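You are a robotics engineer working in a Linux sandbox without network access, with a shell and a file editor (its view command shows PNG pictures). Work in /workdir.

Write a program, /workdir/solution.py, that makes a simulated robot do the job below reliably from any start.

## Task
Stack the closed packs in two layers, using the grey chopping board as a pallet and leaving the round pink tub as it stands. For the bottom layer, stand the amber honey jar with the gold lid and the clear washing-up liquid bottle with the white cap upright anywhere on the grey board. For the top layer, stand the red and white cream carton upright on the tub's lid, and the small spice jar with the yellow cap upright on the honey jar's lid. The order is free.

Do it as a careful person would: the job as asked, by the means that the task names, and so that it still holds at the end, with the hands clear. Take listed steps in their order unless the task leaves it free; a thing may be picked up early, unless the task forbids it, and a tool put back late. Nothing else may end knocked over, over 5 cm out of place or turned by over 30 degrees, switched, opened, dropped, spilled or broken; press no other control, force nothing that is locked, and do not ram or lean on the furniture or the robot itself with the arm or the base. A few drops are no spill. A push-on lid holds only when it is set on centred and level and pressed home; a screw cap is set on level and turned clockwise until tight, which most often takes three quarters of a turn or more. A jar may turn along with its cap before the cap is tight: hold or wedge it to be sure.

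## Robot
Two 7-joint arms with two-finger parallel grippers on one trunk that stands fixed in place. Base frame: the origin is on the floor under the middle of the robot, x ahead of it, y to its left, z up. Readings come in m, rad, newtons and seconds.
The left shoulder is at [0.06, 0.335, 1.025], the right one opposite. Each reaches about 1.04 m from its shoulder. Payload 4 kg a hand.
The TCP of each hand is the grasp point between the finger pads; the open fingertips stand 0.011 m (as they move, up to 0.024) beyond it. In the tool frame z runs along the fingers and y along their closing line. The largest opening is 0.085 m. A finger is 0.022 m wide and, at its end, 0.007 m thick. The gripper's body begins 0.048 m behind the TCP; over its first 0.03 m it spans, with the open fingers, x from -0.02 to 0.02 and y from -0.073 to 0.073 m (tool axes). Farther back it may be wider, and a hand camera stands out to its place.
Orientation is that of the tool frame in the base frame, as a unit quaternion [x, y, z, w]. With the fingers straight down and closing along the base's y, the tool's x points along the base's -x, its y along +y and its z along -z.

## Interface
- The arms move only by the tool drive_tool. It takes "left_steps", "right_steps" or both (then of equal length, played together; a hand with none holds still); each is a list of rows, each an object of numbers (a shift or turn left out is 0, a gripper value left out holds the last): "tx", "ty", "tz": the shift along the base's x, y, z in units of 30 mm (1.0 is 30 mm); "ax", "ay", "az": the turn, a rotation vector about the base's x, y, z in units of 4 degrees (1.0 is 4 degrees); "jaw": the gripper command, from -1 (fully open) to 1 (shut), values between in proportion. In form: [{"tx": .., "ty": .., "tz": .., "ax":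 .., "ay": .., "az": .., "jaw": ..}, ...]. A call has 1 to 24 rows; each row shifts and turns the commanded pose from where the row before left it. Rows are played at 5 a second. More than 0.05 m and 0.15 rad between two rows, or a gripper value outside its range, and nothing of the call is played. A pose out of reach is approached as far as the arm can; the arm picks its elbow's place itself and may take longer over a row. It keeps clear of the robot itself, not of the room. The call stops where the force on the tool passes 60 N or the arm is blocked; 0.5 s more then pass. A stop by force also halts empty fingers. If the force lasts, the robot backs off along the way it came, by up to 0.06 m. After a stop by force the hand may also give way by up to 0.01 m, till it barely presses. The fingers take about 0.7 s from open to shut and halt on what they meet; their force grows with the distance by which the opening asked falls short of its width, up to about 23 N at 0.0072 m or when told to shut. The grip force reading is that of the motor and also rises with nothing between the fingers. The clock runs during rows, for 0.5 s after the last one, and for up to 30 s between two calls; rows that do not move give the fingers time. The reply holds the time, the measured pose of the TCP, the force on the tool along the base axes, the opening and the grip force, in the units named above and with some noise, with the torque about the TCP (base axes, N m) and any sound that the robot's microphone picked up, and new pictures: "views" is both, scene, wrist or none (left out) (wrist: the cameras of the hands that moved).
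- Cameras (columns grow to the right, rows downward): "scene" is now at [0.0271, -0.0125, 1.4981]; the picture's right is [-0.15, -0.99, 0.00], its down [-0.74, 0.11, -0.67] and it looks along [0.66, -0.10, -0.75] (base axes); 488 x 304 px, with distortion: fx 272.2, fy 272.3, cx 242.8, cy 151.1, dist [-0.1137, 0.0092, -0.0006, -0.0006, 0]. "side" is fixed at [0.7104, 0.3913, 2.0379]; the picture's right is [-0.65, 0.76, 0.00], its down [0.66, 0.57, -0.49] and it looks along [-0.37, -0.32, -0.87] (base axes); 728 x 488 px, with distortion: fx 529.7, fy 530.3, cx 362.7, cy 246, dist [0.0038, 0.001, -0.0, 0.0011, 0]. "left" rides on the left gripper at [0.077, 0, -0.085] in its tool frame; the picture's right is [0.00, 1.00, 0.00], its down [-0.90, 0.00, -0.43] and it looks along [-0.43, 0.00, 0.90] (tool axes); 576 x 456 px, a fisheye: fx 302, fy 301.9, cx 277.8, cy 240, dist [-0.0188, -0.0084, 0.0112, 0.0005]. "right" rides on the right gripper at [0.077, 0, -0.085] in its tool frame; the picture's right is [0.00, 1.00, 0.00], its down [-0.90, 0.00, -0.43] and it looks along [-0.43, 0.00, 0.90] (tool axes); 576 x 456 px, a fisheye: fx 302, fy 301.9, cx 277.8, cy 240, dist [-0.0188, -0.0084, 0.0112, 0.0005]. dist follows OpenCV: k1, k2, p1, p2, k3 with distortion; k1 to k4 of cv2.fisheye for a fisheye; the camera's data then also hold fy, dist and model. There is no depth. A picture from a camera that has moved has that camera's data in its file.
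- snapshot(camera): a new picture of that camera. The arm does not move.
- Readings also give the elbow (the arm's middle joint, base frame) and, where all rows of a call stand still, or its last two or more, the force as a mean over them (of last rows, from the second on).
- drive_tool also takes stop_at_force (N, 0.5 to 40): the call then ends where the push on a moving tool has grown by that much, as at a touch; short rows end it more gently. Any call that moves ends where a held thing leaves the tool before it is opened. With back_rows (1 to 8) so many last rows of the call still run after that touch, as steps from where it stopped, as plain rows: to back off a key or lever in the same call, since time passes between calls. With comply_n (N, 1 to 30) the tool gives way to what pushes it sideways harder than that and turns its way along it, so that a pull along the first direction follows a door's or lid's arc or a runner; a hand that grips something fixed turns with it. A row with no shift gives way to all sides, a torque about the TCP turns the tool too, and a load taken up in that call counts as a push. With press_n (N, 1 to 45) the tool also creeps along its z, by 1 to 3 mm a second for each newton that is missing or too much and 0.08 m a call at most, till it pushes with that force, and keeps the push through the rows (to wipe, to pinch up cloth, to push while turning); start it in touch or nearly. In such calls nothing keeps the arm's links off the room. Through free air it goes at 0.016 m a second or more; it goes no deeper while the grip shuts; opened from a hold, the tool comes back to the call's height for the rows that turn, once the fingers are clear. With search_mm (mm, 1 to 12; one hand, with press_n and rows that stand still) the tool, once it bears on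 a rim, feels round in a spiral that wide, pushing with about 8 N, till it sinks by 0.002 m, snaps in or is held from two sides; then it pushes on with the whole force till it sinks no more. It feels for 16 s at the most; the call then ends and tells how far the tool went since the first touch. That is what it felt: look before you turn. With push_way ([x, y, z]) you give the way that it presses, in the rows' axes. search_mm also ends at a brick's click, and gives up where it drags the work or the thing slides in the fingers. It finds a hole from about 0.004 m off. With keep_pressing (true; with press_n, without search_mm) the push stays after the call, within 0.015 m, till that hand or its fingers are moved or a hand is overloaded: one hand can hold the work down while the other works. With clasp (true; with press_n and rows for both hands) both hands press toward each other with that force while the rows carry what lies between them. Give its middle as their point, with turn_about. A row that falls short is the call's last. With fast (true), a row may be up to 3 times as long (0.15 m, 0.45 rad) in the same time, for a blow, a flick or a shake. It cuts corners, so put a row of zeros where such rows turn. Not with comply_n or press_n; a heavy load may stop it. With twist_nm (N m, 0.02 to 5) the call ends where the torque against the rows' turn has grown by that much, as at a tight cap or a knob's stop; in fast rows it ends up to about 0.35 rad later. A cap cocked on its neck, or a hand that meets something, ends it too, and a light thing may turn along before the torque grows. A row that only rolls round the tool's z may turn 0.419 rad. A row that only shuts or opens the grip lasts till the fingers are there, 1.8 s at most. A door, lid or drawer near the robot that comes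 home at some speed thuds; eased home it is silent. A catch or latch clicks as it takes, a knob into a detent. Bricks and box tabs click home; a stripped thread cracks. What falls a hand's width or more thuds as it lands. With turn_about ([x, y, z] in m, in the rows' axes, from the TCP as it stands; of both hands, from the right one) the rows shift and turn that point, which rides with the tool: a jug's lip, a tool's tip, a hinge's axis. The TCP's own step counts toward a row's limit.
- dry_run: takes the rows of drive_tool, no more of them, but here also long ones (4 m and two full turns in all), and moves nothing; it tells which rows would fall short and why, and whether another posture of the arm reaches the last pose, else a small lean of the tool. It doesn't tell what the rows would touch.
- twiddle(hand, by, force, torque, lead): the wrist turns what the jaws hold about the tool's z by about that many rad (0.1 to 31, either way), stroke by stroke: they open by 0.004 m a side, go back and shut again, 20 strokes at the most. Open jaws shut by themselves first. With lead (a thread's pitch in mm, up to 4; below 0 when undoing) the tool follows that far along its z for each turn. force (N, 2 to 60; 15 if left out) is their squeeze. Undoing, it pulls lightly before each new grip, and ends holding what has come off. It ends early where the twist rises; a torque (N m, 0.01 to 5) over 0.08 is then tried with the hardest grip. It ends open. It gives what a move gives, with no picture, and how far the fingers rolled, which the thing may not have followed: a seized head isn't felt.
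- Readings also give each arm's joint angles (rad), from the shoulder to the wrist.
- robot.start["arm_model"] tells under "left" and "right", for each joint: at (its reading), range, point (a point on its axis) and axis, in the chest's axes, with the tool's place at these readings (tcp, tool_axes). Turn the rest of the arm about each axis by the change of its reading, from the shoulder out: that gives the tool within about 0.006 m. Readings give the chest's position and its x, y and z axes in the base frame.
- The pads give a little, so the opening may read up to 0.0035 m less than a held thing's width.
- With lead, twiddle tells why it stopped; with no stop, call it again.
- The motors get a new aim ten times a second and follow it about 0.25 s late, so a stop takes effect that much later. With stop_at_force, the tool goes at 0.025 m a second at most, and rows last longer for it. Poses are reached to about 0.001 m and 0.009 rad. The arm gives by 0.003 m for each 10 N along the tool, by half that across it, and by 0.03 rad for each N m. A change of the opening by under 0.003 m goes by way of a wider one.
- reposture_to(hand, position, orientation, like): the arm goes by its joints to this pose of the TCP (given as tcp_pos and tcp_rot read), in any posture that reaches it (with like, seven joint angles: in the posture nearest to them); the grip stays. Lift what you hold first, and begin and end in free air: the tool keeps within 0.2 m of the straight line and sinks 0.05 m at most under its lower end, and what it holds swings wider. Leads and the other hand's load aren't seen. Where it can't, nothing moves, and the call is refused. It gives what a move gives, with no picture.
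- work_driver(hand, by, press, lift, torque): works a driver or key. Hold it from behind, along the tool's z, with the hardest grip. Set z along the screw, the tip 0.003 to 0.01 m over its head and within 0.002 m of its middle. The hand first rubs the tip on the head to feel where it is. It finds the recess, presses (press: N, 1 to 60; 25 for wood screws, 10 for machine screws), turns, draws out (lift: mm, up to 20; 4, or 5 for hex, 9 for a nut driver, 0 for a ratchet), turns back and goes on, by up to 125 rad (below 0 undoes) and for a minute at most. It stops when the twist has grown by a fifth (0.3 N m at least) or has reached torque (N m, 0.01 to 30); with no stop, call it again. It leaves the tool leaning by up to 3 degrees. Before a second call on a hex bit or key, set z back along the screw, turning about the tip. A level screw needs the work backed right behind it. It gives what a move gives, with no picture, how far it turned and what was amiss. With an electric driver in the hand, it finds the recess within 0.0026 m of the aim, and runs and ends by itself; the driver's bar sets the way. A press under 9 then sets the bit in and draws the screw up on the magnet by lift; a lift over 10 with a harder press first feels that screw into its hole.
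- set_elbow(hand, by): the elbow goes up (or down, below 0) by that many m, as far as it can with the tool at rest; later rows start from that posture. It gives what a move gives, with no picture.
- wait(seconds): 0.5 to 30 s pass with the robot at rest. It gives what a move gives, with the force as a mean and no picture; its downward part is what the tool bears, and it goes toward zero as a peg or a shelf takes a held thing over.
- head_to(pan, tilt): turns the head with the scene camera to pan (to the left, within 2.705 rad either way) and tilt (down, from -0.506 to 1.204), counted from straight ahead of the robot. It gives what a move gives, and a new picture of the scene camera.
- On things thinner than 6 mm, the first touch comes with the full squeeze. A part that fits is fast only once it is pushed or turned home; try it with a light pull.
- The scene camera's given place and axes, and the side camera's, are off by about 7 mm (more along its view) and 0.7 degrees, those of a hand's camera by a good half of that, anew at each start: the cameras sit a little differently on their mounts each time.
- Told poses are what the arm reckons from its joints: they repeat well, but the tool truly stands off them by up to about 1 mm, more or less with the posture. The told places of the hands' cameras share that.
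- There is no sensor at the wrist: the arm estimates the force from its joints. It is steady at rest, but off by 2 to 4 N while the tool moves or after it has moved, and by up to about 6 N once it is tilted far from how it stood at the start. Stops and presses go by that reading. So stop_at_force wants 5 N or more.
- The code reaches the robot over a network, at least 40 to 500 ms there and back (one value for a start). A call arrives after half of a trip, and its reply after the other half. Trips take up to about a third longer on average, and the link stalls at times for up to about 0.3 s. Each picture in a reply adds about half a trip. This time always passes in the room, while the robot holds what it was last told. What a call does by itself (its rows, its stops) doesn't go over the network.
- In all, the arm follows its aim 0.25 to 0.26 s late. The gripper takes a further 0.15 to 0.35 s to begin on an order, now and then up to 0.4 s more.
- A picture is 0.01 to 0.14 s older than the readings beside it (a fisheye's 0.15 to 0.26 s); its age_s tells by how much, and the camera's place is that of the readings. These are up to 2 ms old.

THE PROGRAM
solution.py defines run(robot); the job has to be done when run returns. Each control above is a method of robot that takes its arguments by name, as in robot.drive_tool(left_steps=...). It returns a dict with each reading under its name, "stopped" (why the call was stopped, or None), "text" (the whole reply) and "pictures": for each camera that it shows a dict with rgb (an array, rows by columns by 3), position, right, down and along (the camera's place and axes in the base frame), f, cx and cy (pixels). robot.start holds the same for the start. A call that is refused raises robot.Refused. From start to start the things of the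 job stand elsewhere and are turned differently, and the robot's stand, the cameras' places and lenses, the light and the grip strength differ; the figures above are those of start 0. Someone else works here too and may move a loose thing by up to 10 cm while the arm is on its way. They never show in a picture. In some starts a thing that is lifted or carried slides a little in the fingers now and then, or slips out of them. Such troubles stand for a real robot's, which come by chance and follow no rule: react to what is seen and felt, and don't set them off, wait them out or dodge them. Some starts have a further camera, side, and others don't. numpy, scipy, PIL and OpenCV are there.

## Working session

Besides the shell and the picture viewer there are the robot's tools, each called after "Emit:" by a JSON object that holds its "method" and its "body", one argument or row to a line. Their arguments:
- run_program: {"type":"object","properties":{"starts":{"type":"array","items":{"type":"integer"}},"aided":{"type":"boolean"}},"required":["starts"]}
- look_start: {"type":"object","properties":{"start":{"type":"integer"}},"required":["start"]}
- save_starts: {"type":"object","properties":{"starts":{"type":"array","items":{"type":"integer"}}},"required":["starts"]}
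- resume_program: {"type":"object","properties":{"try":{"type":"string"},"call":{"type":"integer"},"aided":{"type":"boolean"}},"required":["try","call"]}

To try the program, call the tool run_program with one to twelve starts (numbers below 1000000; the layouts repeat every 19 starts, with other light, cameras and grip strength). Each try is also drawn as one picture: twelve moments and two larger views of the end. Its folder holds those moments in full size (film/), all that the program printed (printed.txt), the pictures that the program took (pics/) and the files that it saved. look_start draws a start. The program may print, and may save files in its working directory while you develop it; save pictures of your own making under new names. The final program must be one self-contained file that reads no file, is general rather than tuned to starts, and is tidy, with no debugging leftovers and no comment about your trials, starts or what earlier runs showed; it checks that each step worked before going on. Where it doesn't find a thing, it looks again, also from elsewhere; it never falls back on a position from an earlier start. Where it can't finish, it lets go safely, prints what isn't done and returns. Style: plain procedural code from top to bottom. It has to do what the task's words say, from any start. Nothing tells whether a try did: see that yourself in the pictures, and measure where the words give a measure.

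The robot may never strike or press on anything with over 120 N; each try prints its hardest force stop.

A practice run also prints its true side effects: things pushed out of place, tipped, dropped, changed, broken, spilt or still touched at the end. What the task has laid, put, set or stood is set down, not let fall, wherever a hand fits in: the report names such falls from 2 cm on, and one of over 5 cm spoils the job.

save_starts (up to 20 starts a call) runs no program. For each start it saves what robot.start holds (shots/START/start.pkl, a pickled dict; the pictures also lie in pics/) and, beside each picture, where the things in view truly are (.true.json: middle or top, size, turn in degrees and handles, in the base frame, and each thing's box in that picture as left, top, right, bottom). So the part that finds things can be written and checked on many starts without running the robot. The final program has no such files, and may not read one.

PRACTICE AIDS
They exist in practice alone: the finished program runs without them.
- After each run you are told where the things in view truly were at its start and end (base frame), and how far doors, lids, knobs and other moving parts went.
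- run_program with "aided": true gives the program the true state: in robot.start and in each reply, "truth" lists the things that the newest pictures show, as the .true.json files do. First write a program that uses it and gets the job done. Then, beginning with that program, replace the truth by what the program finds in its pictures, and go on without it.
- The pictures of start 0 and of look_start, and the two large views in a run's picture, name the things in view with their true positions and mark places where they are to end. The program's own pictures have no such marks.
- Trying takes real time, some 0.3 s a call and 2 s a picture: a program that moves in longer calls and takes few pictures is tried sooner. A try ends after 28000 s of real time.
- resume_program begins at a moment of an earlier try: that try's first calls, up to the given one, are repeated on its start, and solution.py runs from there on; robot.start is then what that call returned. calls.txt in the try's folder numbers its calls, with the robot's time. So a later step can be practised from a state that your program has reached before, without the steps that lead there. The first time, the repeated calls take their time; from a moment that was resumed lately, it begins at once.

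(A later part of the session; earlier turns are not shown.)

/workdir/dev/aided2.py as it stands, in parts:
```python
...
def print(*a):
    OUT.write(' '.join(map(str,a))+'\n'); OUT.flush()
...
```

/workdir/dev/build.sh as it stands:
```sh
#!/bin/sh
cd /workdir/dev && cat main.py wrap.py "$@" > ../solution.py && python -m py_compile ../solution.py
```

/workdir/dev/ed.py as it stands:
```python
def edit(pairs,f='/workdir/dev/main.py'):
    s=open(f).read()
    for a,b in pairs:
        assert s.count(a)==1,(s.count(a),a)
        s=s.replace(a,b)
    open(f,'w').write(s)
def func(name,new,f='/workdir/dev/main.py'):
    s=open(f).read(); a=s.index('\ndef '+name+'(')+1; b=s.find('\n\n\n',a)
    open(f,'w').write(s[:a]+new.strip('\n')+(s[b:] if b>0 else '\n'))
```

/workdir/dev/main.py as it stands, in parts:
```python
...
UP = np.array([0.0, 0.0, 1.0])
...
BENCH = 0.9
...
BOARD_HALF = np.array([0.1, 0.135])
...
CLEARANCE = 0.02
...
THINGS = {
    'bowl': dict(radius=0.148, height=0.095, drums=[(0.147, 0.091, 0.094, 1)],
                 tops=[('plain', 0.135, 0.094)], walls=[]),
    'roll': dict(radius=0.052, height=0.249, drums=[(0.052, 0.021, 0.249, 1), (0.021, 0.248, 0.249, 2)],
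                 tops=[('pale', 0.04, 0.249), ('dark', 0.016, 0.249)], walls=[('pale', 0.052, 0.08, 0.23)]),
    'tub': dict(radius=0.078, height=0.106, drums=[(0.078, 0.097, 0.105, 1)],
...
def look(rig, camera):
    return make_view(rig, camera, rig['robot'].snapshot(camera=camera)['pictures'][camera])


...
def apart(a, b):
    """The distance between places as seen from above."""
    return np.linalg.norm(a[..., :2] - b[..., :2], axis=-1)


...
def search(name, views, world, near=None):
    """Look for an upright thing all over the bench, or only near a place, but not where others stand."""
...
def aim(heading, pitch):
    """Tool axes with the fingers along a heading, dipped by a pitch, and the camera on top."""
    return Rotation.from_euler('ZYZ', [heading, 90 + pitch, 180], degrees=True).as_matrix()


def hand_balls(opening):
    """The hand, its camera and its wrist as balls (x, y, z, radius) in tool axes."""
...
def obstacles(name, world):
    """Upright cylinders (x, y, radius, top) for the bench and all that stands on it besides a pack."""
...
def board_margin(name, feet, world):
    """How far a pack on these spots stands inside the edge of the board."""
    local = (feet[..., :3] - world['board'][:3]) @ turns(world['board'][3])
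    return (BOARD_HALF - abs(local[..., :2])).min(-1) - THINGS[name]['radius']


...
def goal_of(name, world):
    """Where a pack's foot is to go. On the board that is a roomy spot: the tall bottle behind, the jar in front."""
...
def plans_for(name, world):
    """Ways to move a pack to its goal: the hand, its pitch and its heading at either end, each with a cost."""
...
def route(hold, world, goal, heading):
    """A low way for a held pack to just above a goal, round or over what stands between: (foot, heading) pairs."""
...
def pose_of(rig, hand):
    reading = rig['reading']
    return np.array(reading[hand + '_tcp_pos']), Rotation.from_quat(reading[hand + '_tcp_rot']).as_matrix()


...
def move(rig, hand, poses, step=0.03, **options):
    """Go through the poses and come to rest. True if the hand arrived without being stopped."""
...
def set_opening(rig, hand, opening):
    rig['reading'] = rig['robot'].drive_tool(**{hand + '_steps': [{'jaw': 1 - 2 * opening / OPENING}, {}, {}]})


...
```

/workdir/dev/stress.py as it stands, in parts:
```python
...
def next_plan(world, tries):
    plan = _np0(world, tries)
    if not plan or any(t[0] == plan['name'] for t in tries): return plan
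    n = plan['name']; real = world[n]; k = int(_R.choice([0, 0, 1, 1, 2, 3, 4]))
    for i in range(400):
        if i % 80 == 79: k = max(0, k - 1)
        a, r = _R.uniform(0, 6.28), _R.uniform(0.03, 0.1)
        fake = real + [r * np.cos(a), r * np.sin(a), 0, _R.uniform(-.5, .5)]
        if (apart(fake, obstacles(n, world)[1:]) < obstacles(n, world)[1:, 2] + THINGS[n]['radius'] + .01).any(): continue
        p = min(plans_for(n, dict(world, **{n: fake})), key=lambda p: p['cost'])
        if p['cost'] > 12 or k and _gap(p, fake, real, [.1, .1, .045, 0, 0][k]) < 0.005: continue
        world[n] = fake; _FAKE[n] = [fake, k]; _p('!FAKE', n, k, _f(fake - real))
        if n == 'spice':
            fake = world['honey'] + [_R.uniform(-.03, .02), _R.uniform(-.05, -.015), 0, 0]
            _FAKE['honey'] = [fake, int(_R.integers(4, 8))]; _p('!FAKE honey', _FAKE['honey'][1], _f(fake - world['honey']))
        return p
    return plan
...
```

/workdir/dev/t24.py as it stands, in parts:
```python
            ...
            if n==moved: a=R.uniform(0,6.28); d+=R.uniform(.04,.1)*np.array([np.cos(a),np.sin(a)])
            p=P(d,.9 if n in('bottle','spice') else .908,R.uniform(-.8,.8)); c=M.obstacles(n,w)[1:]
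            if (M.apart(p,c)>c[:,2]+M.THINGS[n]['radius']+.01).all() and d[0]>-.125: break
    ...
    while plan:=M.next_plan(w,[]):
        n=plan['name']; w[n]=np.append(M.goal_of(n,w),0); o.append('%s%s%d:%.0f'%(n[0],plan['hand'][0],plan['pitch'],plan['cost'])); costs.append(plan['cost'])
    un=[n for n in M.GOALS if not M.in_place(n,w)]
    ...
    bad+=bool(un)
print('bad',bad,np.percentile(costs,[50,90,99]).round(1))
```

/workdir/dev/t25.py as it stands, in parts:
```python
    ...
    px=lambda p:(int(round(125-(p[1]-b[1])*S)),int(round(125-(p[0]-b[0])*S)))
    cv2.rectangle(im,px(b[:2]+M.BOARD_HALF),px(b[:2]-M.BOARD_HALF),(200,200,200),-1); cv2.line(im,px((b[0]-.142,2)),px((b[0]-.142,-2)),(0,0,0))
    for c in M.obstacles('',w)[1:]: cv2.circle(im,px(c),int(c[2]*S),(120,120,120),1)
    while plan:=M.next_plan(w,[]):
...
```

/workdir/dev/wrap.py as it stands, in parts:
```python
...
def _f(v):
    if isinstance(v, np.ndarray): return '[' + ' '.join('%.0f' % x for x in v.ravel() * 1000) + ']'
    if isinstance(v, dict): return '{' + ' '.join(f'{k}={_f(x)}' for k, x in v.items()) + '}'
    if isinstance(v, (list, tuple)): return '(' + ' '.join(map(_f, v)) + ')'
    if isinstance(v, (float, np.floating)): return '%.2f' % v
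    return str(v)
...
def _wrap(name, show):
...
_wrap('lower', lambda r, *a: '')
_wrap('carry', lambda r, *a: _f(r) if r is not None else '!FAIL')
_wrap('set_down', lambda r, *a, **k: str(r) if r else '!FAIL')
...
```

View /tmp/a.png

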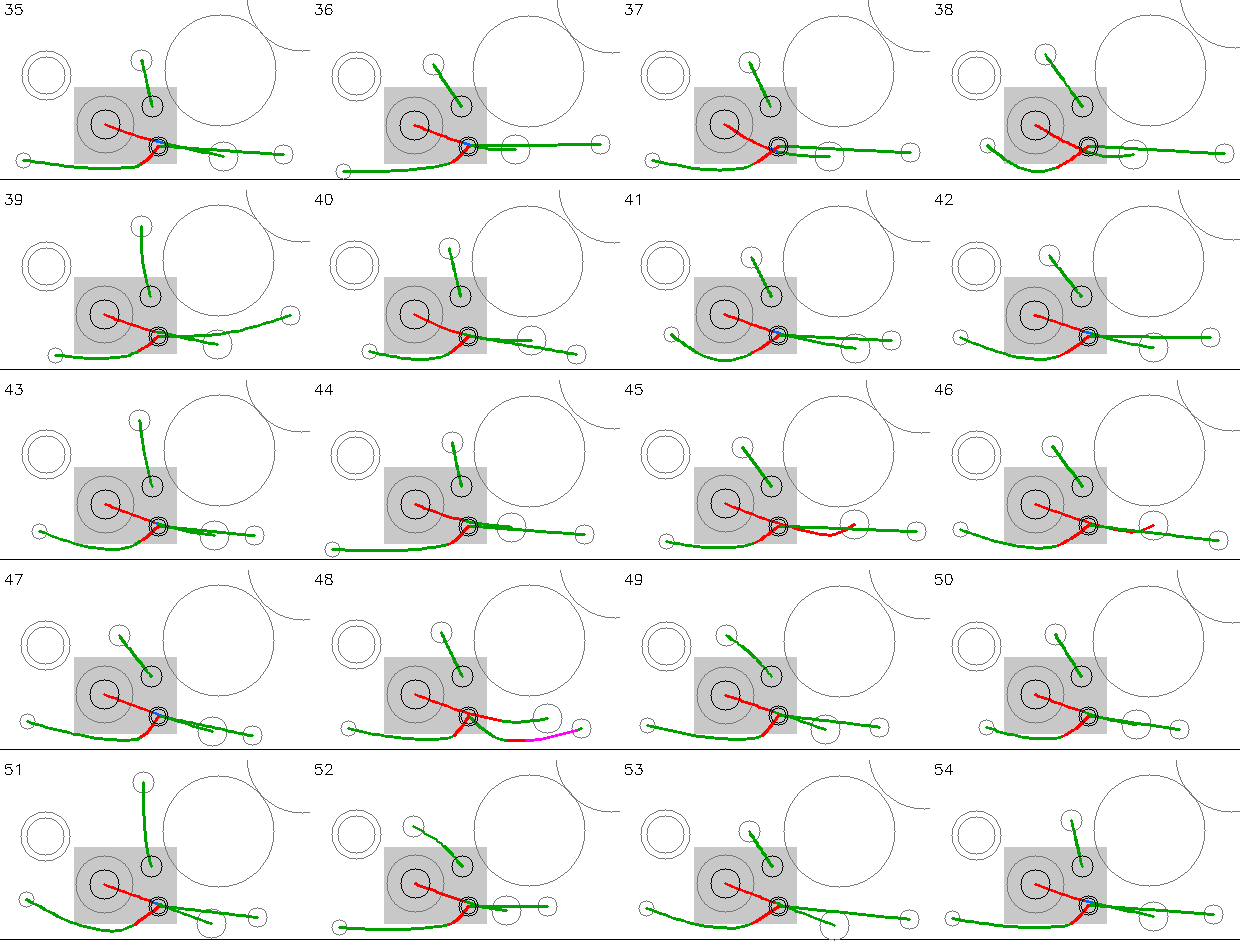

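```bash
cd /workdir/dev && export OMP_NUM_THREADS=1 OPENBLAS_NUM_THREADS=1; cat > t26.py <<'E'
import numpy as np,main as M,re,itertools
for d in ('009_start45','009_start46','012_start48','009_start35'):
    l=re.search(r' survey .*',open('../runs/'+d+'/out.txt').read()).group(0)
    A=lambda v:np.array(v.split(),float)/1000
    w={n:A(v) for n,v in re.findall(r'(\w+)=\[([-\d ]+)\]',l)}; w['clutter']=[(n,A(v)) for n,v in re.findall(r'\((bowl|roll) \[([-\d ]+)\]',l)]
    w['bottle']=np.append(M.goal_of('bottle',w),0); print(d)
    for n in ('carton','honey')[:1+('48' in d)]:
      for plan in sorted(M.plans_for(n,w),key=lambda p:p['cost'])[:5]:
        h=dict(name=n,heading=plan['first'],pitch=plan['pitch'],foot=-M.THINGS[n]['grip']*M.UP@M.aim(0,plan['pitch']))
        r=M.route(h,w,M.goal_of(n,w),plan['last'])
        print(' ',n,plan['hand'],plan['pitch'],'%.0f %.0f cost %.1f'%(plan['first'],plan['last'],plan['cost']),[(k,len(list(g))) for k,g in itertools.groupby(int(round(p[2]*1000)) for p,_ in r)])
E
python t26.py
```

```text
009_start45
  carton right 42 -4 34 cost 1.0 [(1016, 19), (1034, 12)]
  carton right 35 -4 34 cost 1.1 [(1016, 19), (1034, 12)]
  carton right 50 -4 39 cost 1.4 [(1016, 19), (1034, 12)]
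  carton left 35 -4 -21 cost 4.1 [(1016, 19), (1034, 12)]
  carton right 58 -4 39 cost 4.1 [(1016, 19), (1034, 12)]
009_start46
  carton right 42 -7 39 cost 1.1 [(1012, 18), (1034, 13)]
  carton right 35 -7 39 cost 1.2 [(1012, 18), (1034, 13)]
  carton right 50 -7 39 cost 1.5 [(1012, 18), (1034, 13)]
  carton left 35 -7 -21 cost 2.9 [(1012, 18), (1034, 13)]
  carton left 42 -7 -21 cost 3.3 [(1012, 18), (1034, 13)]
012_start48
  carton right 50 79 36 cost 9.9 [(920, 19), (1034, 12)]
  carton right 58 79 36 cost 12.5 [(920, 19), (1034, 12)]
  carton left 50 -101 -25 cost inf [(920, 17), (925, 2), (937, 2), (1034, 12)]
  carton left 42 -101 -25 cost inf [(920, 17), (929, 2), (939, 2), (1034, 12)]
  carton left 35 -101 -25 cost inf [(962, 19), (1034, 12)]
  honey right 50 41 28 cost 1.4 [(920, 2), (1060, 14), (1002, 3), (976, 2), (962, 4), (920, 11)]
  honey right 42 41 28 cost 1.8 [(920, 2), (1060, 15), (1001, 2), (990, 2), (968, 3), (920, 11)]
  honey right 35 41 23 cost 2.2 [(920, 2), (1060, 14), (1000, 3), (920, 14)]
  honey right 58 41 28 cost 3.2 [(920, 2), (1060, 15), (1002, 2), (987, 2), (973, 2), (957, 3), (920, 10)]
  honey left 50 -126 -4 cost inf [(976, 2), (1060, 15), (920, 15)]
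009_start35
  carton left 35 -54 -19 cost 1.0 [(920, 14), (923, 3), (932, 2), (940, 2), (1034, 13)]
  carton left 42 -54 -19 cost 1.1 [(920, 16), (929, 2), (939, 2), (1034, 13)]
  carton right 35 36 37 cost 1.3 [(920, 18), (1034, 13)]
  carton right 42 36 37 cost 1.4 [(920, 18), (1034, 13)]
  carton left 50 -54 -19 cost 2.1 [(920, 16), (925, 2), (937, 2), (1034, 13)]
```

```bash
cd /workdir/dev && export OMP_NUM_THREADS=1 OPENBLAS_NUM_THREADS=1; python - <<'E'
from ed import edit,func
edit([('''"""Upright cylinders (x, y, radius, top) for the bench and all that stands on it besides a pack."""
    cylinders = [(0.7, 0, 2, BENCH)]''','''"""Upright cylinders (x, y, radius, top) for all that stands on the bench besides a pack."""
    cylinders = []'''),
("obstacles(name, world)[1:]","obstacles(name, world)"),
("+ 8 * rank +","+ 16 * rank +")])
func('route','''
def route(hold, world, goal, heading):
    """A low way for a held pack to just above a goal, round or over what stands between: (foot, heading) pairs."""
    name, pack = hold['name'], THINGS[hold['name']]
    start, cylinders, balls = world[name], obstacles(name, world), hand_balls(pack['width'])
    shares = np.linspace(0, 1, 30)
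    headings = hold['heading'] + shares * (heading - hold['heading'])
    # The lowest point of each part of the hand and of the pack, seen from the pack's foot, at each share of the way.
    parts = np.array([[*(balls[:, :3] - hold['foot']) @ aim(turn, hold['pitch']).T - balls[:, 3:] * UP, np.zeros(3)]
                      for turn in headings])
    touching = np.append(balls[:, 3], pack['radius'])[:, None] + cylinders[:, 2]
    clearing = cylinders[:, 3] - parts[..., 2:]
    at_start = apart((start[:3] + parts[0])[:, None], cylinders)
    too_near = np.minimum(touching + 0.013, np.where(start[2] + 0.01 < clearing[0], at_start - 0.001, np.inf))
    line = goal[:2] - start[:2]
    across = np.array([-line[1], line[0]]) / (np.linalg.norm(line) + 1e-9)
    bench_front = world['board'][0] - BOARD_HALF[0] - 0.018
    options = []
    for widest in (0.2, 0.35, 0.5, 0.65, 0.8):
        bow = np.sin(np.interp(shares, [0, widest, 1], [0, np.pi / 2, np.pi]))
        for detour in np.arange(-0.12, 0.121, 0.004):
            ground = start[:2] + np.outer(shares, line) + np.outer(detour * bow, across)
            under = apart((ground[:, None] + parts[..., :2])[:, :, None], cylinders) < too_near
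            heights = CLEARANCE + (under * clearing).max((1, 2), initial=BENCH)
            heights = np.minimum(np.maximum.accumulate(heights), np.maximum.accumulate(heights[::-1])[::-1])
            risk = 1 + 20 * (heights - BENCH) + 300 * np.maximum(0, bench_front - ground[:, 0])
            options.append((apart(ground[1:], ground[:-1]) @ risk[1:] + 2 * heights.max(), ground, heights))
    _, ground, heights = min(options, key=lambda option: option[0])
    way = []
    for i in range(len(ground) - 1):
        level = max(heights[i:i + 2])
        if not way or way[-1][0][2] != level:
            way.append((np.append(ground[i], level), headings[i]))
        way.append((np.append(ground[i + 1], level), headings[i + 1]))
    return way
''')
E
sed -i 's/\[1:\]: cv2.circle/: cv2.circle/' t25.py; sed -i 's/M.obstacles(n,w)\[1:\]/M.obstacles(n,w)/' t24.py; sed -i 's/obstacles(n, world)\[1:\]/obstacles(n, world)/; s/obstacles(n, world)\[1:, 2\]/obstacles(n, world)[:, 2]/' stress.py; sed -i 's/cv2.line(im,px((b\[0\]-.142,2))/cv2.line(im,px((b[0]-.142,2))/' t25.py; python t25.py
```

```text
0.06188702583312988
```

View /tmp/a.png

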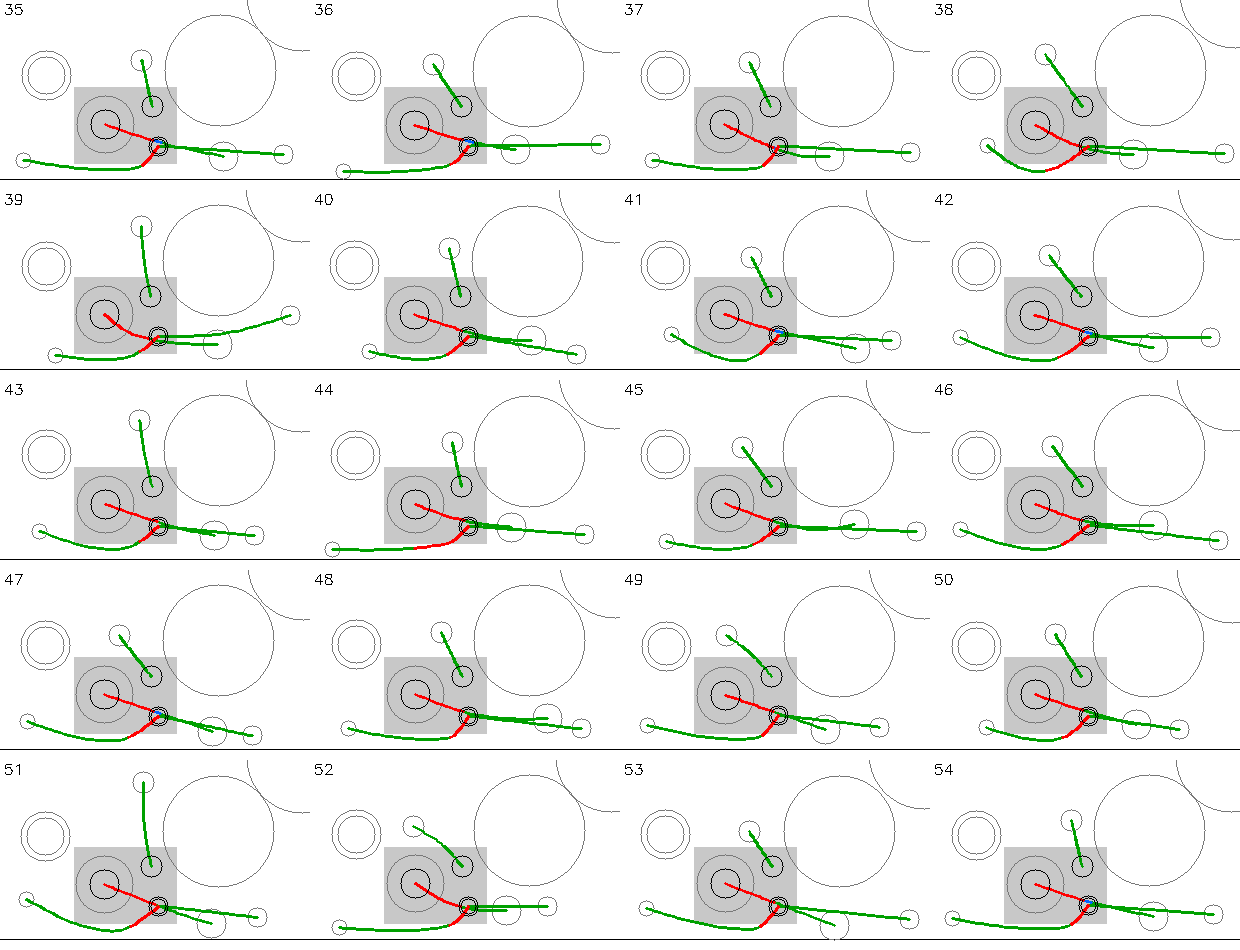

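```bash
cd /workdir/dev && export OMP_NUM_THREADS=1 OPENBLAS_NUM_THREADS=1; cat > stress2.py <<'E'


# ---- development: each pack is held 2 cm too high, which shows only over the edge of the board
_g0, _h0, _SL = grasp, check_hold, {}
_R2 = np.random.default_rng(int(_tm.time() * 1000) % 2 ** 31)
def grasp(rig, world, hold):
    _g0(rig, world, hold)
    n, hand = hold['name'], hold['hand']
    if n not in _SL and hold['held']:
        _SL[n] = int(_R2.integers(1, 5)) if n == 'spice' else 1
        set_opening(rig, hand, THINGS[n]['width'] + .012)
        tcp, tool = pose_of(rig, hand); move(rig, hand, [(tcp + .02 * UP, tool)], .01)
        set_opening(rig, hand, 0)
        _h0(rig, world, hold, look(rig, hand)); hold['firm'] = True
def check_hold(rig, world, hold, view):
    _h0(rig, world, hold, view); n = hold['name']
    if _SL[n] and board_margin(n, world[n], world) > -2 * THINGS[n]['radius'] and apart(world[n], hold['origin'][0]) > .02: _SL[n] -= 1
    if _SL[n]: hold['firm'] = True
E
python - <<'E'
from ed import edit
edit([("_wrap('carry',","_wrap('resting_place', lambda r, h, w, c: f\"!REST {h['name']} from {_f(w[h['name']][:3] - w['board'][:3])} to {_f(r[0] - w['board'][:3])}\")\n_wrap('carry',")],'wrap.py')
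edit([("n=plan['name']; w[n]=np.append","n=plan['name']; r=M.route(dict(name=n,heading=plan['first'],pitch=plan['pitch'],foot=-M.THINGS[n]['grip']*M.UP@M.aim(0,plan['pitch'])),w,M.goal_of(n,w),plan['last']); f=np.array([p for p,_ in r]); H[n].append(M.apart(f[1:],f[:-1])@(f[1:,2]>M.LOW)); w[n]=np.append"),("bad=0;","H={n:[] for n in M.GOALS};bad=0;"),("print('bad'","print({n:np.percentile(H[n],[50,90,95,99]).round(2) for n in H},'bad'")],'t24.py')
E
./build.sh stress2.py; (python t24.py 0 150 > /tmp/o1 & python t24.py 1 150 > /tmp/o2; wait); cat /tmp/o1 /tmp/o2
```

```text
{'bottle': [[0.138, -0.047], [0.271, 0.061]], 'carton': [[-0.108, -0.291], [-0.051, -0.185]], 'honey': [[-0.107, -0.447], [-0.005, -0.294]], 'spice': [[-0.123, 0.173], [-0.039, 0.271]], 'board': [[0.57, 0.015], [0.67, 0.115]]}
{'bottle': array([0., 0., 0., 0.]), 'carton': array([0.13, 0.14, 0.14, 0.19]), 'honey': array([0., 0., 0., 0.]), 'spice': array([0.09, 0.18, 0.19, 0.3 ])} bad 0 [0.5 1.4 4.6]
{'bottle': array([0., 0., 0., 0.]), 'carton': array([0.14, 0.14, 0.14, 0.14]), 'honey': array([0., 0., 0., 0.]), 'spice': array([0.09, 0.18, 0.19, 0.28])} bad 0 [0.5 1.4 5.1]
```

Emit:
{"method": "run_program", "body": {
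  "starts": [38,41,45,47,51,55]
}}

```text
start 38: the program crashed; ended at 91 s after 50 calls; force stops 0; side effects: washing up liquid is still touched; picture: runs/013_start38/film.png
truly, at the start (base frame, m): bottle of washing-up liquid middle [0.754, 0.097, 1.006], turned -83.0 degrees; grey chopping board top [0.57, 0.065, 0.908], turned -90.0 degrees; jar of honey middle [0.49, -0.374, 0.964], turned -129.0 degrees; single cream carton middle [0.489, -0.137, 0.974], turned 5.0 degrees; lid middle [0.57, 0.12, 1.009], turned -90.0 degrees; spice jar middle [0.516, 0.247, 0.95], turned 179.0 degrees; lid middle [0.489, -0.137, 1.039], turned 5.0 degrees; lid middle [0.516, 0.247, 0.994], turned 179.0 degrees; lid middle [0.49, -0.374, 1.017], turned -129.0 degrees; tub of beetroot dip middle [0.57, 0.12, 0.959], turned -90.0 degrees; second board on the long bench middle [0.537, -0.25, 0.904], turned -90.0 degrees; grey chopping board middle [0.57, 0.065, 0.904], turned -90.0 degrees; far kitchen roll middle [0.699, 0.276, 1.035], turned 60.0 degrees; lid middle [0.754, 0.097, 1.107], turned -83.0 degrees
truly, at the end (base frame, m): bottle of washing-up liquid middle [0.638, 0.014, 1.027], turned -90.0 degrees; grey chopping board top [0.57, 0.065, 0.908], turned -90.0 degrees; jar of honey middle [0.49, -0.374, 0.964], turned -129.0 degrees; single cream carton middle [0.489, -0.137, 0.974], turned 5.0 degrees; lid middle [0.57, 0.12, 1.009], turned -90.0 degrees; spice jar middle [0.516, 0.247, 0.95], turned 179.0 degrees; lid middle [0.637, 0.013, 1.128], turned -90.0 degrees; tub of beetroot dip middle [0.57, 0.12, 0.959], turned -90.0 degrees; grey chopping board middle [0.57, 0.065, 0.904], turned -90.0 degrees; lid middle [0.489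, -0.137, 1.039], turned 5.0 degrees; wide steel bowl middle [0.713, -0.18, 0.947], turned -90.0 degrees; far kitchen roll middle [0.699, 0.276, 1.035], turned 60.0 degrees; lid middle [0.516, 0.247, 0.994], turned 179.0 degrees; far kitchen roll holder middle [0.699, 0.276, 1.02], turned 60.0 degrees; second board on the long bench middle [0.537, -0.25, 0.904], turned -90.0 degrees; lid middle [0.49, -0.374, 1.017], turned -129.0 degrees
Traceback (most recent call last):
  File "solution.py", line 915, in run
    _main(_Proxy(robot))
    ~~~~~^^^^^^^^^^^^^^^
  File "solution.py", line 850, in run
    transfer(rig, world, plan)
    ~~~~~~~~^^^^^^^^^^^^^^^^^^
  File "solution.py", line 832, in transfer
    spot = carry(rig, world, hold, *target)
  File "solution.py", line 889, in g
    r = f(*a, **k); _S['tag'] = old
  File "solution.py", line 799, in carry
    if apart(rest[0], world[name]) < 0.008 or carry(rig, world, hold, *rest, regrips=0) is not None:
                                              ~~~~~^^^^^^^^^^^^^^^^^^^^^^^^^^^^^^^^^^^^
  File "solution.py", line 890, in g
    t = show(r, *a, **k)
TypeError: <lambda>() got an unexpected keyword argument 'regrips'

start 41: the program crashed; ended at 120 s after 45 calls; force stops 0; side effects: washing up liquid is still touched; picture: runs/013_start41/film.png
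truly, at the start (base frame, m): bottle of washing-up liquid middle [0.82, 0.049, 1.006], turned -25.0 degrees; jar of honey middle [0.599, -0.319, 0.964], turned -115.0 degrees; single cream carton middle [0.58, -0.225, 0.974], turned -88.0 degrees; lid middle [0.67, 0.12, 1.009], turned -90.0 degrees; spice jar middle [0.618, 0.262, 0.95], turned 142.0 degrees; lid middle [0.58, -0.225, 1.039], turned -88.0 degrees; lid middle [0.599, -0.319, 1.017], turned -115.0 degrees; lid middle [0.618, 0.262, 0.994], turned 142.0 degrees; tub of beetroot dip middle [0.67, 0.12, 0.959], turned -90.0 degrees; grey chopping board middle [0.67, 0.065, 0.904], turned -90.0 degrees; second board on the long bench middle [0.637, -0.25, 0.904], turned -90.0 degrees
truly, at the end (base frame, m): bottle of washing-up liquid middle [0.821, 0.049, 1.025], turned -27.0 degrees; grey chopping board top [0.67, 0.065, 0.908], turned -90.0 degrees; jar of honey middle [0.599, -0.319, 0.964], turned -115.0 degrees; single cream carton middle [0.58, -0.225, 0.974], turned -88.0 degrees; lid middle [0.67, 0.12, 1.009], turned -90.0 degrees; spice jar middle [0.618, 0.262, 0.95], turned 142.0 degrees; lid middle [0.82, 0.049, 1.126], turned -27.0 degrees; tub of beetroot dip middle [0.67, 0.12, 0.959], turned -90.0 degrees; grey chopping board middle [0.67, 0.065, 0.904], turned -90.0 degrees; far kitchen roll middle [0.799, 0.276, 1.035], turned 60.0 degrees; wide steel bowl middle [0.813, -0.18, 0.947], turned -90.0 degrees; far kitchen roll holder middle [0.799, 0.276, 1.02], turned 60.0 degrees; lid middle [0.618, 0.262, 0.994], turned 142.0 degrees; roast wrapped in foil middle [1.089, 0.274, 1.01], turned 52.0 degrees; lid middle [0.58, -0.225, 1.039], turned -88.0 degrees; roast wrapped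 in foil middle [1.174, -0.046, 1.01], turned -92.0 degrees
Traceback (most recent call last):
  File "solution.py", line 915, in run
    _main(_Proxy(robot))
    ~~~~~^^^^^^^^^^^^^^^
  File "solution.py", line 850, in run
    transfer(rig, world, plan)
    ~~~~~~~~^^^^^^^^^^^^^^^^^^
  File "solution.py", line 832, in transfer
    spot = carry(rig, world, hold, *target)
  File "solution.py", line 889, in g
    r = f(*a, **k); _S['tag'] = old
  File "solution.py", line 799, in carry
    if apart(rest[0], world[name]) < 0.008 or carry(rig, world, hold, *rest, regrips=0) is not None:
                                              ~~~~~^^^^^^^^^^^^^^^^^^^^^^^^^^^^^^^^^^^^
  File "solution.py", line 890, in g
    t = show(r, *a, **k)
TypeError: <lambda>() got an unexpected keyword argument 'regrips'

start 45: the program crashed; ended at 92 s after 50 calls; force stops 0; side effects: washing up liquid is still touched; washing up liquid/cap is still touched; picture: runs/013_start45/film.png
truly, at the start (base frame, m): bottle of washing-up liquid middle [0.772, 0.073, 1.006], turned -137.0 degrees; jar of honey middle [0.547, -0.382, 0.964], turned -9.0 degrees; single cream carton middle [0.569, -0.221, 0.974], turned 176.0 degrees; lid middle [0.62, 0.12, 1.009], turned -90.0 degrees; spice jar middle [0.521, 0.274, 0.95], turned -3.0 degrees; lid middle [0.569, -0.221, 1.039], turned 176.0 degrees; lid middle [0.521, 0.274, 0.994], turned -3.0 degrees; lid middle [0.547, -0.382, 1.017], turned -9.0 degrees; tub of beetroot dip middle [0.62, 0.12, 0.959], turned -90.0 degrees; second board on the long bench middle [0.587, -0.25, 0.904], turned -90.0 degrees; grey chopping board middle [0.62, 0.065, 0.904], turned -90.0 degrees; lid middle [0.772, 0.073, 1.107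], turned -137.0 degrees
truly, at the end (base frame, m): bottle of washing-up liquid middle [0.771, 0.073, 1.028], turned -130.0 degrees; grey chopping board top [0.62, 0.065, 0.908], turned -90.0 degrees; jar of honey middle [0.547, -0.382, 0.964], turned -9.0 degrees; single cream carton middle [0.569, -0.221, 0.974], turned 176.0 degrees; lid middle [0.62, 0.12, 1.009], turned -90.0 degrees; spice jar middle [0.521, 0.274, 0.95], turned -3.0 degrees; lid middle [0.776, 0.072, 1.129], turned -130.0 degrees; far kitchen roll middle [0.749, 0.276, 1.035], turned 60.0 degrees; tub of beetroot dip middle [0.62, 0.12, 0.959], turned -90.0 degrees; grey chopping board middle [0.62, 0.065, 0.904], turned -90.0 degrees; far kitchen roll holder middle [0.749, 0.276, 1.02], turned 60.0 degrees; wide steel bowl middle [0.763, -0.18, 0.947], turned -90.0 degrees; roast wrapped in foil middle [1.039, 0.274, 1.01], turned 52.0 degrees; lid middle [0.521, 0.274, 0.994], turned -3.0 degrees; lid middle [0.569, -0.221, 1.039], turned 176.0 degrees; lid middle [0.547, -0.382, 1.017], turned -9.0 degrees
Traceback (most recent call last):
  File "solution.py", line 915, in run
    _main(_Proxy(robot))
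    ~~~~~^^^^^^^^^^^^^^^
  File "solution.py", line 850, in run
    transfer(rig, world, plan)
    ~~~~~~~~^^^^^^^^^^^^^^^^^^
  File "solution.py", line 832, in transfer
    spot = carry(rig, world, hold, *target)
  File "solution.py", line 889, in g
    r = f(*a, **k); _S['tag'] = old
  File "solution.py", line 799, in carry
    if apart(rest[0], world[name]) < 0.008 or carry(rig, world, hold, *rest, regrips=0) is not None:
                                              ~~~~~^^^^^^^^^^^^^^^^^^^^^^^^^^^^^^^^^^^^
  File "solution.py", line 890, in g
    t = show(r, *a, **k)
TypeError: <lambda>() got an unexpected keyword argument 'regrips'

start 47: the program crashed; ended at 89 s after 44 calls; force stops 0; side effects: washing up liquid is still touched; picture: runs/013_start47/film.png
truly, at the start (base frame, m): bottle of washing-up liquid middle [0.726, 0.083, 1.006], turned -150.0 degrees; jar of honey middle [0.463, -0.268, 0.964], turned 97.0 degrees; single cream carton middle [0.475, -0.164, 0.974], turned -54.0 degrees; lid middle [0.57, 0.12, 1.009], turned -90.0 degrees; spice jar middle [0.5, 0.323, 0.95], turned -130.0 degrees; lid middle [0.475, -0.164, 1.039], turned -54.0 degrees; lid middle [0.463, -0.268, 1.017], turned 97.0 degrees; lid middle [0.5, 0.323, 0.994], turned -130.0 degrees; tub of beetroot dip middle [0.57, 0.12, 0.959], turned -90.0 degrees; grey chopping board middle [0.57, 0.065, 0.904], turned -90.0 degrees; second board on the long bench middle [0.537, -0.25, 0.904], turned -90.0 degrees; lid middle [0.726, 0.083, 1.107], turned -150.0 degrees; far kitchen roll middle [0.699, 0.276, 1.035], turned 60.0 degrees
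truly, at the end (base frame, m): bottle of washing-up liquid middle [0.724, 0.081, 1.027], turned -150.0 degrees; grey chopping board top [0.57, 0.065, 0.908], turned -90.0 degrees; jar of honey middle [0.463, -0.268, 0.964], turned 97.0 degrees; single cream carton middle [0.475, -0.164, 0.974], turned -54.0 degrees; lid middle [0.57, 0.12, 1.009], turned -90.0 degrees; spice jar middle [0.5, 0.323, 0.95], turned -130.0 degrees; lid middle [0.724, 0.08, 1.128], turned -150.0 degrees; far kitchen roll middle [0.699, 0.276, 1.035], turned 60.0 degrees; tub of beetroot dip middle [0.57, 0.12, 0.959], turned -90.0 degrees; grey chopping board middle [0.57, 0.065, 0.904], turned -90.0 degrees; far kitchen roll holder middle [0.699, 0.276, 1.02], turned 60.0 degrees; wide steel bowl middle [0.713, -0.18, 0.947], turned -90.0 degrees; lid middle [0.463, -0.268, 1.017], turned 97.0 degrees; roast wrapped in foil middle [0.989, 0.274, 1.01], turned 52.0 degrees; lid middle [0.475, -0.164, 1.039], turned -54.0 degrees; lid middle [0.5, 0.323, 0.994], turned -130.0 degrees
Traceback (most recent call last):
  File "solution.py", line 915, in run
    _main(_Proxy(robot))
    ~~~~~^^^^^^^^^^^^^^^
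  File "solution.py", line 850, in run
    transfer(rig, world, plan)
    ~~~~~~~~^^^^^^^^^^^^^^^^^^
  File "solution.py", line 832, in transfer
    spot = carry(rig, world, hold, *target)
  File "solution.py", line 889, in g
    r = f(*a, **k); _S['tag'] = old
  File "solution.py", line 799, in carry
    if apart(rest[0], world[name]) < 0.008 or carry(rig, world, hold, *rest, regrips=0) is not None:
                                              ~~~~~^^^^^^^^^^^^^^^^^^^^^^^^^^^^^^^^^^^^
  File "solution.py", line 890, in g
    t = show(r, *a, **k)
TypeError: <lambda>() got an unexpected keyword argument 'regrips'

start 51: the program crashed; ended at 123 s after 54 calls; force stops 0; side effects: washing up liquid is still touched; picture: runs/013_start51/film.png
truly, at the start (base frame, m): bottle of washing-up liquid middle [0.891, 0.018, 1.006], turned 99.0 degrees; grey chopping board top [0.62, 0.065, 0.908], turned -90.0 degrees; jar of honey middle [0.533, -0.283, 0.964], turned -155.0 degrees; single cream carton middle [0.516, -0.162, 0.974], turned 72.0 degrees; lid middle [0.62, 0.12, 1.009], turned -90.0 degrees; spice jar middle [0.581, 0.326, 0.95], turned 1.0 degrees; lid middle [0.516, -0.162, 1.039], turned 72.0 degrees; lid middle [0.533, -0.283, 1.017], turned -155.0 degrees; lid middle [0.581, 0.326, 0.994], turned 1.0 degrees; tub of beetroot dip middle [0.62, 0.12, 0.959], turned -90.0 degrees; second board on the long bench middle [0.587, -0.25, 0.904], turned -90.0 degrees; grey chopping board middle [0.62, 0.065, 0.904], turned -90.0 degrees
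truly, at the end (base frame, m): bottle of washing-up liquid middle [0.684, 0.001, 1.026], turned 96.0 degrees; grey chopping board top [0.62, 0.065, 0.908], turned -90.0 degrees; jar of honey middle [0.533, -0.283, 0.964], turned -155.0 degrees; single cream carton middle [0.516, -0.162, 0.974], turned 72.0 degrees; lid middle [0.62, 0.12, 1.009], turned -90.0 degrees; spice jar middle [0.581, 0.326, 0.95], turned 1.0 degrees; lid middle [0.683, 0.002, 1.127], turned 96.0 degrees; tub of beetroot dip middle [0.62, 0.12, 0.959], turned -90.0 degrees; grey chopping board middle [0.62, 0.065, 0.904], turned -90.0 degrees; wide steel bowl middle [0.763, -0.18, 0.947], turned -90.0 degrees; lid middle [0.516, -0.162, 1.039], turned 72.0 degrees; far kitchen roll middle [0.749, 0.276, 1.035], turned 60.0 degrees; far kitchen roll holder middle [0.749, 0.276, 1.02], turned 60.0 degrees; second board on the long bench middle [0.587, -0.25, 0.904], turned -90.0 degrees; lid middle [0.533, -0.283, 1.017], turned -155.0 degrees; lid middle [0.581, 0.326, 0.994], turned 1.0 degrees
Traceback (most recent call last):
  File "solution.py", line 915, in run
    _main(_Proxy(robot))
    ~~~~~^^^^^^^^^^^^^^^
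  File "solution.py", line 850, in run
    transfer(rig, world, plan)
    ~~~~~~~~^^^^^^^^^^^^^^^^^^
  File "solution.py", line 832, in transfer
    spot = carry(rig, world, hold, *target)
  File "solution.py", line 889, in g
    r = f(*a, **k); _S['tag'] = old
  File "solution.py", line 799, in carry
    if apart(rest[0], world[name]) < 0.008 or carry(rig, world, hold, *rest, regrips=0) is not None:
                                              ~~~~~^^^^^^^^^^^^^^^^^^^^^^^^^^^^^^^^^^^^
  File "solution.py", line 890, in g
    t = show(r, *a, **k)
TypeError: <lambda>() got an unexpected keyword argument 'regrips'

start 55: the program crashed; ended at 98 s after 44 calls; force stops 0; side effects: washing up liquid is still touched; picture: runs/013_start55/film.png
truly, at the start (base frame, m): bottle of washing-up liquid middle [0.78, 0.074, 1.006], turned -28.0 degrees; grey chopping board top [0.62, 0.065, 0.908], turned -90.0 degrees; jar of honey middle [0.567, -0.368, 0.964], turned -161.0 degrees; single cream carton middle [0.553, -0.145, 0.974], turned 126.0 degrees; lid middle [0.62, 0.12, 1.009], turned -90.0 degrees; spice jar middle [0.497, 0.309, 0.95], turned -82.0 degrees; lid middle [0.553, -0.145, 1.039], turned 126.0 degrees; lid middle [0.497, 0.309, 0.994], turned -82.0 degrees; lid middle [0.567, -0.368, 1.017], turned -161.0 degrees; tub of beetroot dip middle [0.62, 0.12, 0.959], turned -90.0 degrees; second board on the long bench middle [0.587, -0.25, 0.904], turned -90.0 degrees; grey chopping board middle [0.62, 0.065, 0.904], turned -90.0 degrees; lid middle [0.78, 0.074, 1.107], turned -28.0 degrees
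truly, at the end (base frame, m): bottle of washing-up liquid middle [0.779, 0.075, 1.026], turned -28.0 degrees; grey chopping board top [0.62, 0.065, 0.908], turned -90.0 degrees; jar of honey middle [0.567, -0.368, 0.964], turned -161.0 degrees; single cream carton middle [0.553, -0.145, 0.974], turned 126.0 degrees; lid middle [0.62, 0.12, 1.009], turned -90.0 degrees; spice jar middle [0.497, 0.309, 0.95], turned -82.0 degrees; lid middle [0.779, 0.075, 1.127], turned -28.0 degrees; far kitchen roll middle [0.749, 0.276, 1.035], turned 60.0 degrees; tub of beetroot dip middle [0.62, 0.12, 0.959], turned -90.0 degrees; grey chopping board middle [0.62, 0.065, 0.904], turned -90.0 degrees; far kitchen roll holder middle [0.749, 0.276, 1.02], turned 60.0 degrees; wide steel bowl middle [0.763, -0.18, 0.947], turned -90.0 degrees; lid middle [0.553, -0.145, 1.039], turned 126.0 degrees; roast wrapped in foil middle [1.039, 0.274, 1.01], turned 52.0 degrees; steel bowl with a foil parcel middle [1.044, 0.277, 0.947], turned -90.0 degrees; lid middle [0.567, -0.368, 1.017], turned -161.0 degrees
Traceback (most recent call last):
  File "solution.py", line 915, in run
    _main(_Proxy(robot))
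    ~~~~~^^^^^^^^^^^^^^^
  File "solution.py", line 850, in run
    transfer(rig, world, plan)
    ~~~~~~~~^^^^^^^^^^^^^^^^^^
  File "solution.py", line 832, in transfer
    spot = carry(rig, world, hold, *target)
  File "solution.py", line 889, in g
    r = f(*a, **k); _S['tag'] = old
  File "solution.py", line 799, in carry
    if apart(rest[0], world[name]) < 0.008 or carry(rig, world, hold, *rest, regrips=0) is not None:
                                              ~~~~~^^^^^^^^^^^^^^^^^^^^^^^^^^^^^^^^^^^^
  File "solution.py", line 890, in g
    t = show(r, *a, **k)
TypeError: <lambda>() got an unexpected keyword argument 'regrips'
```

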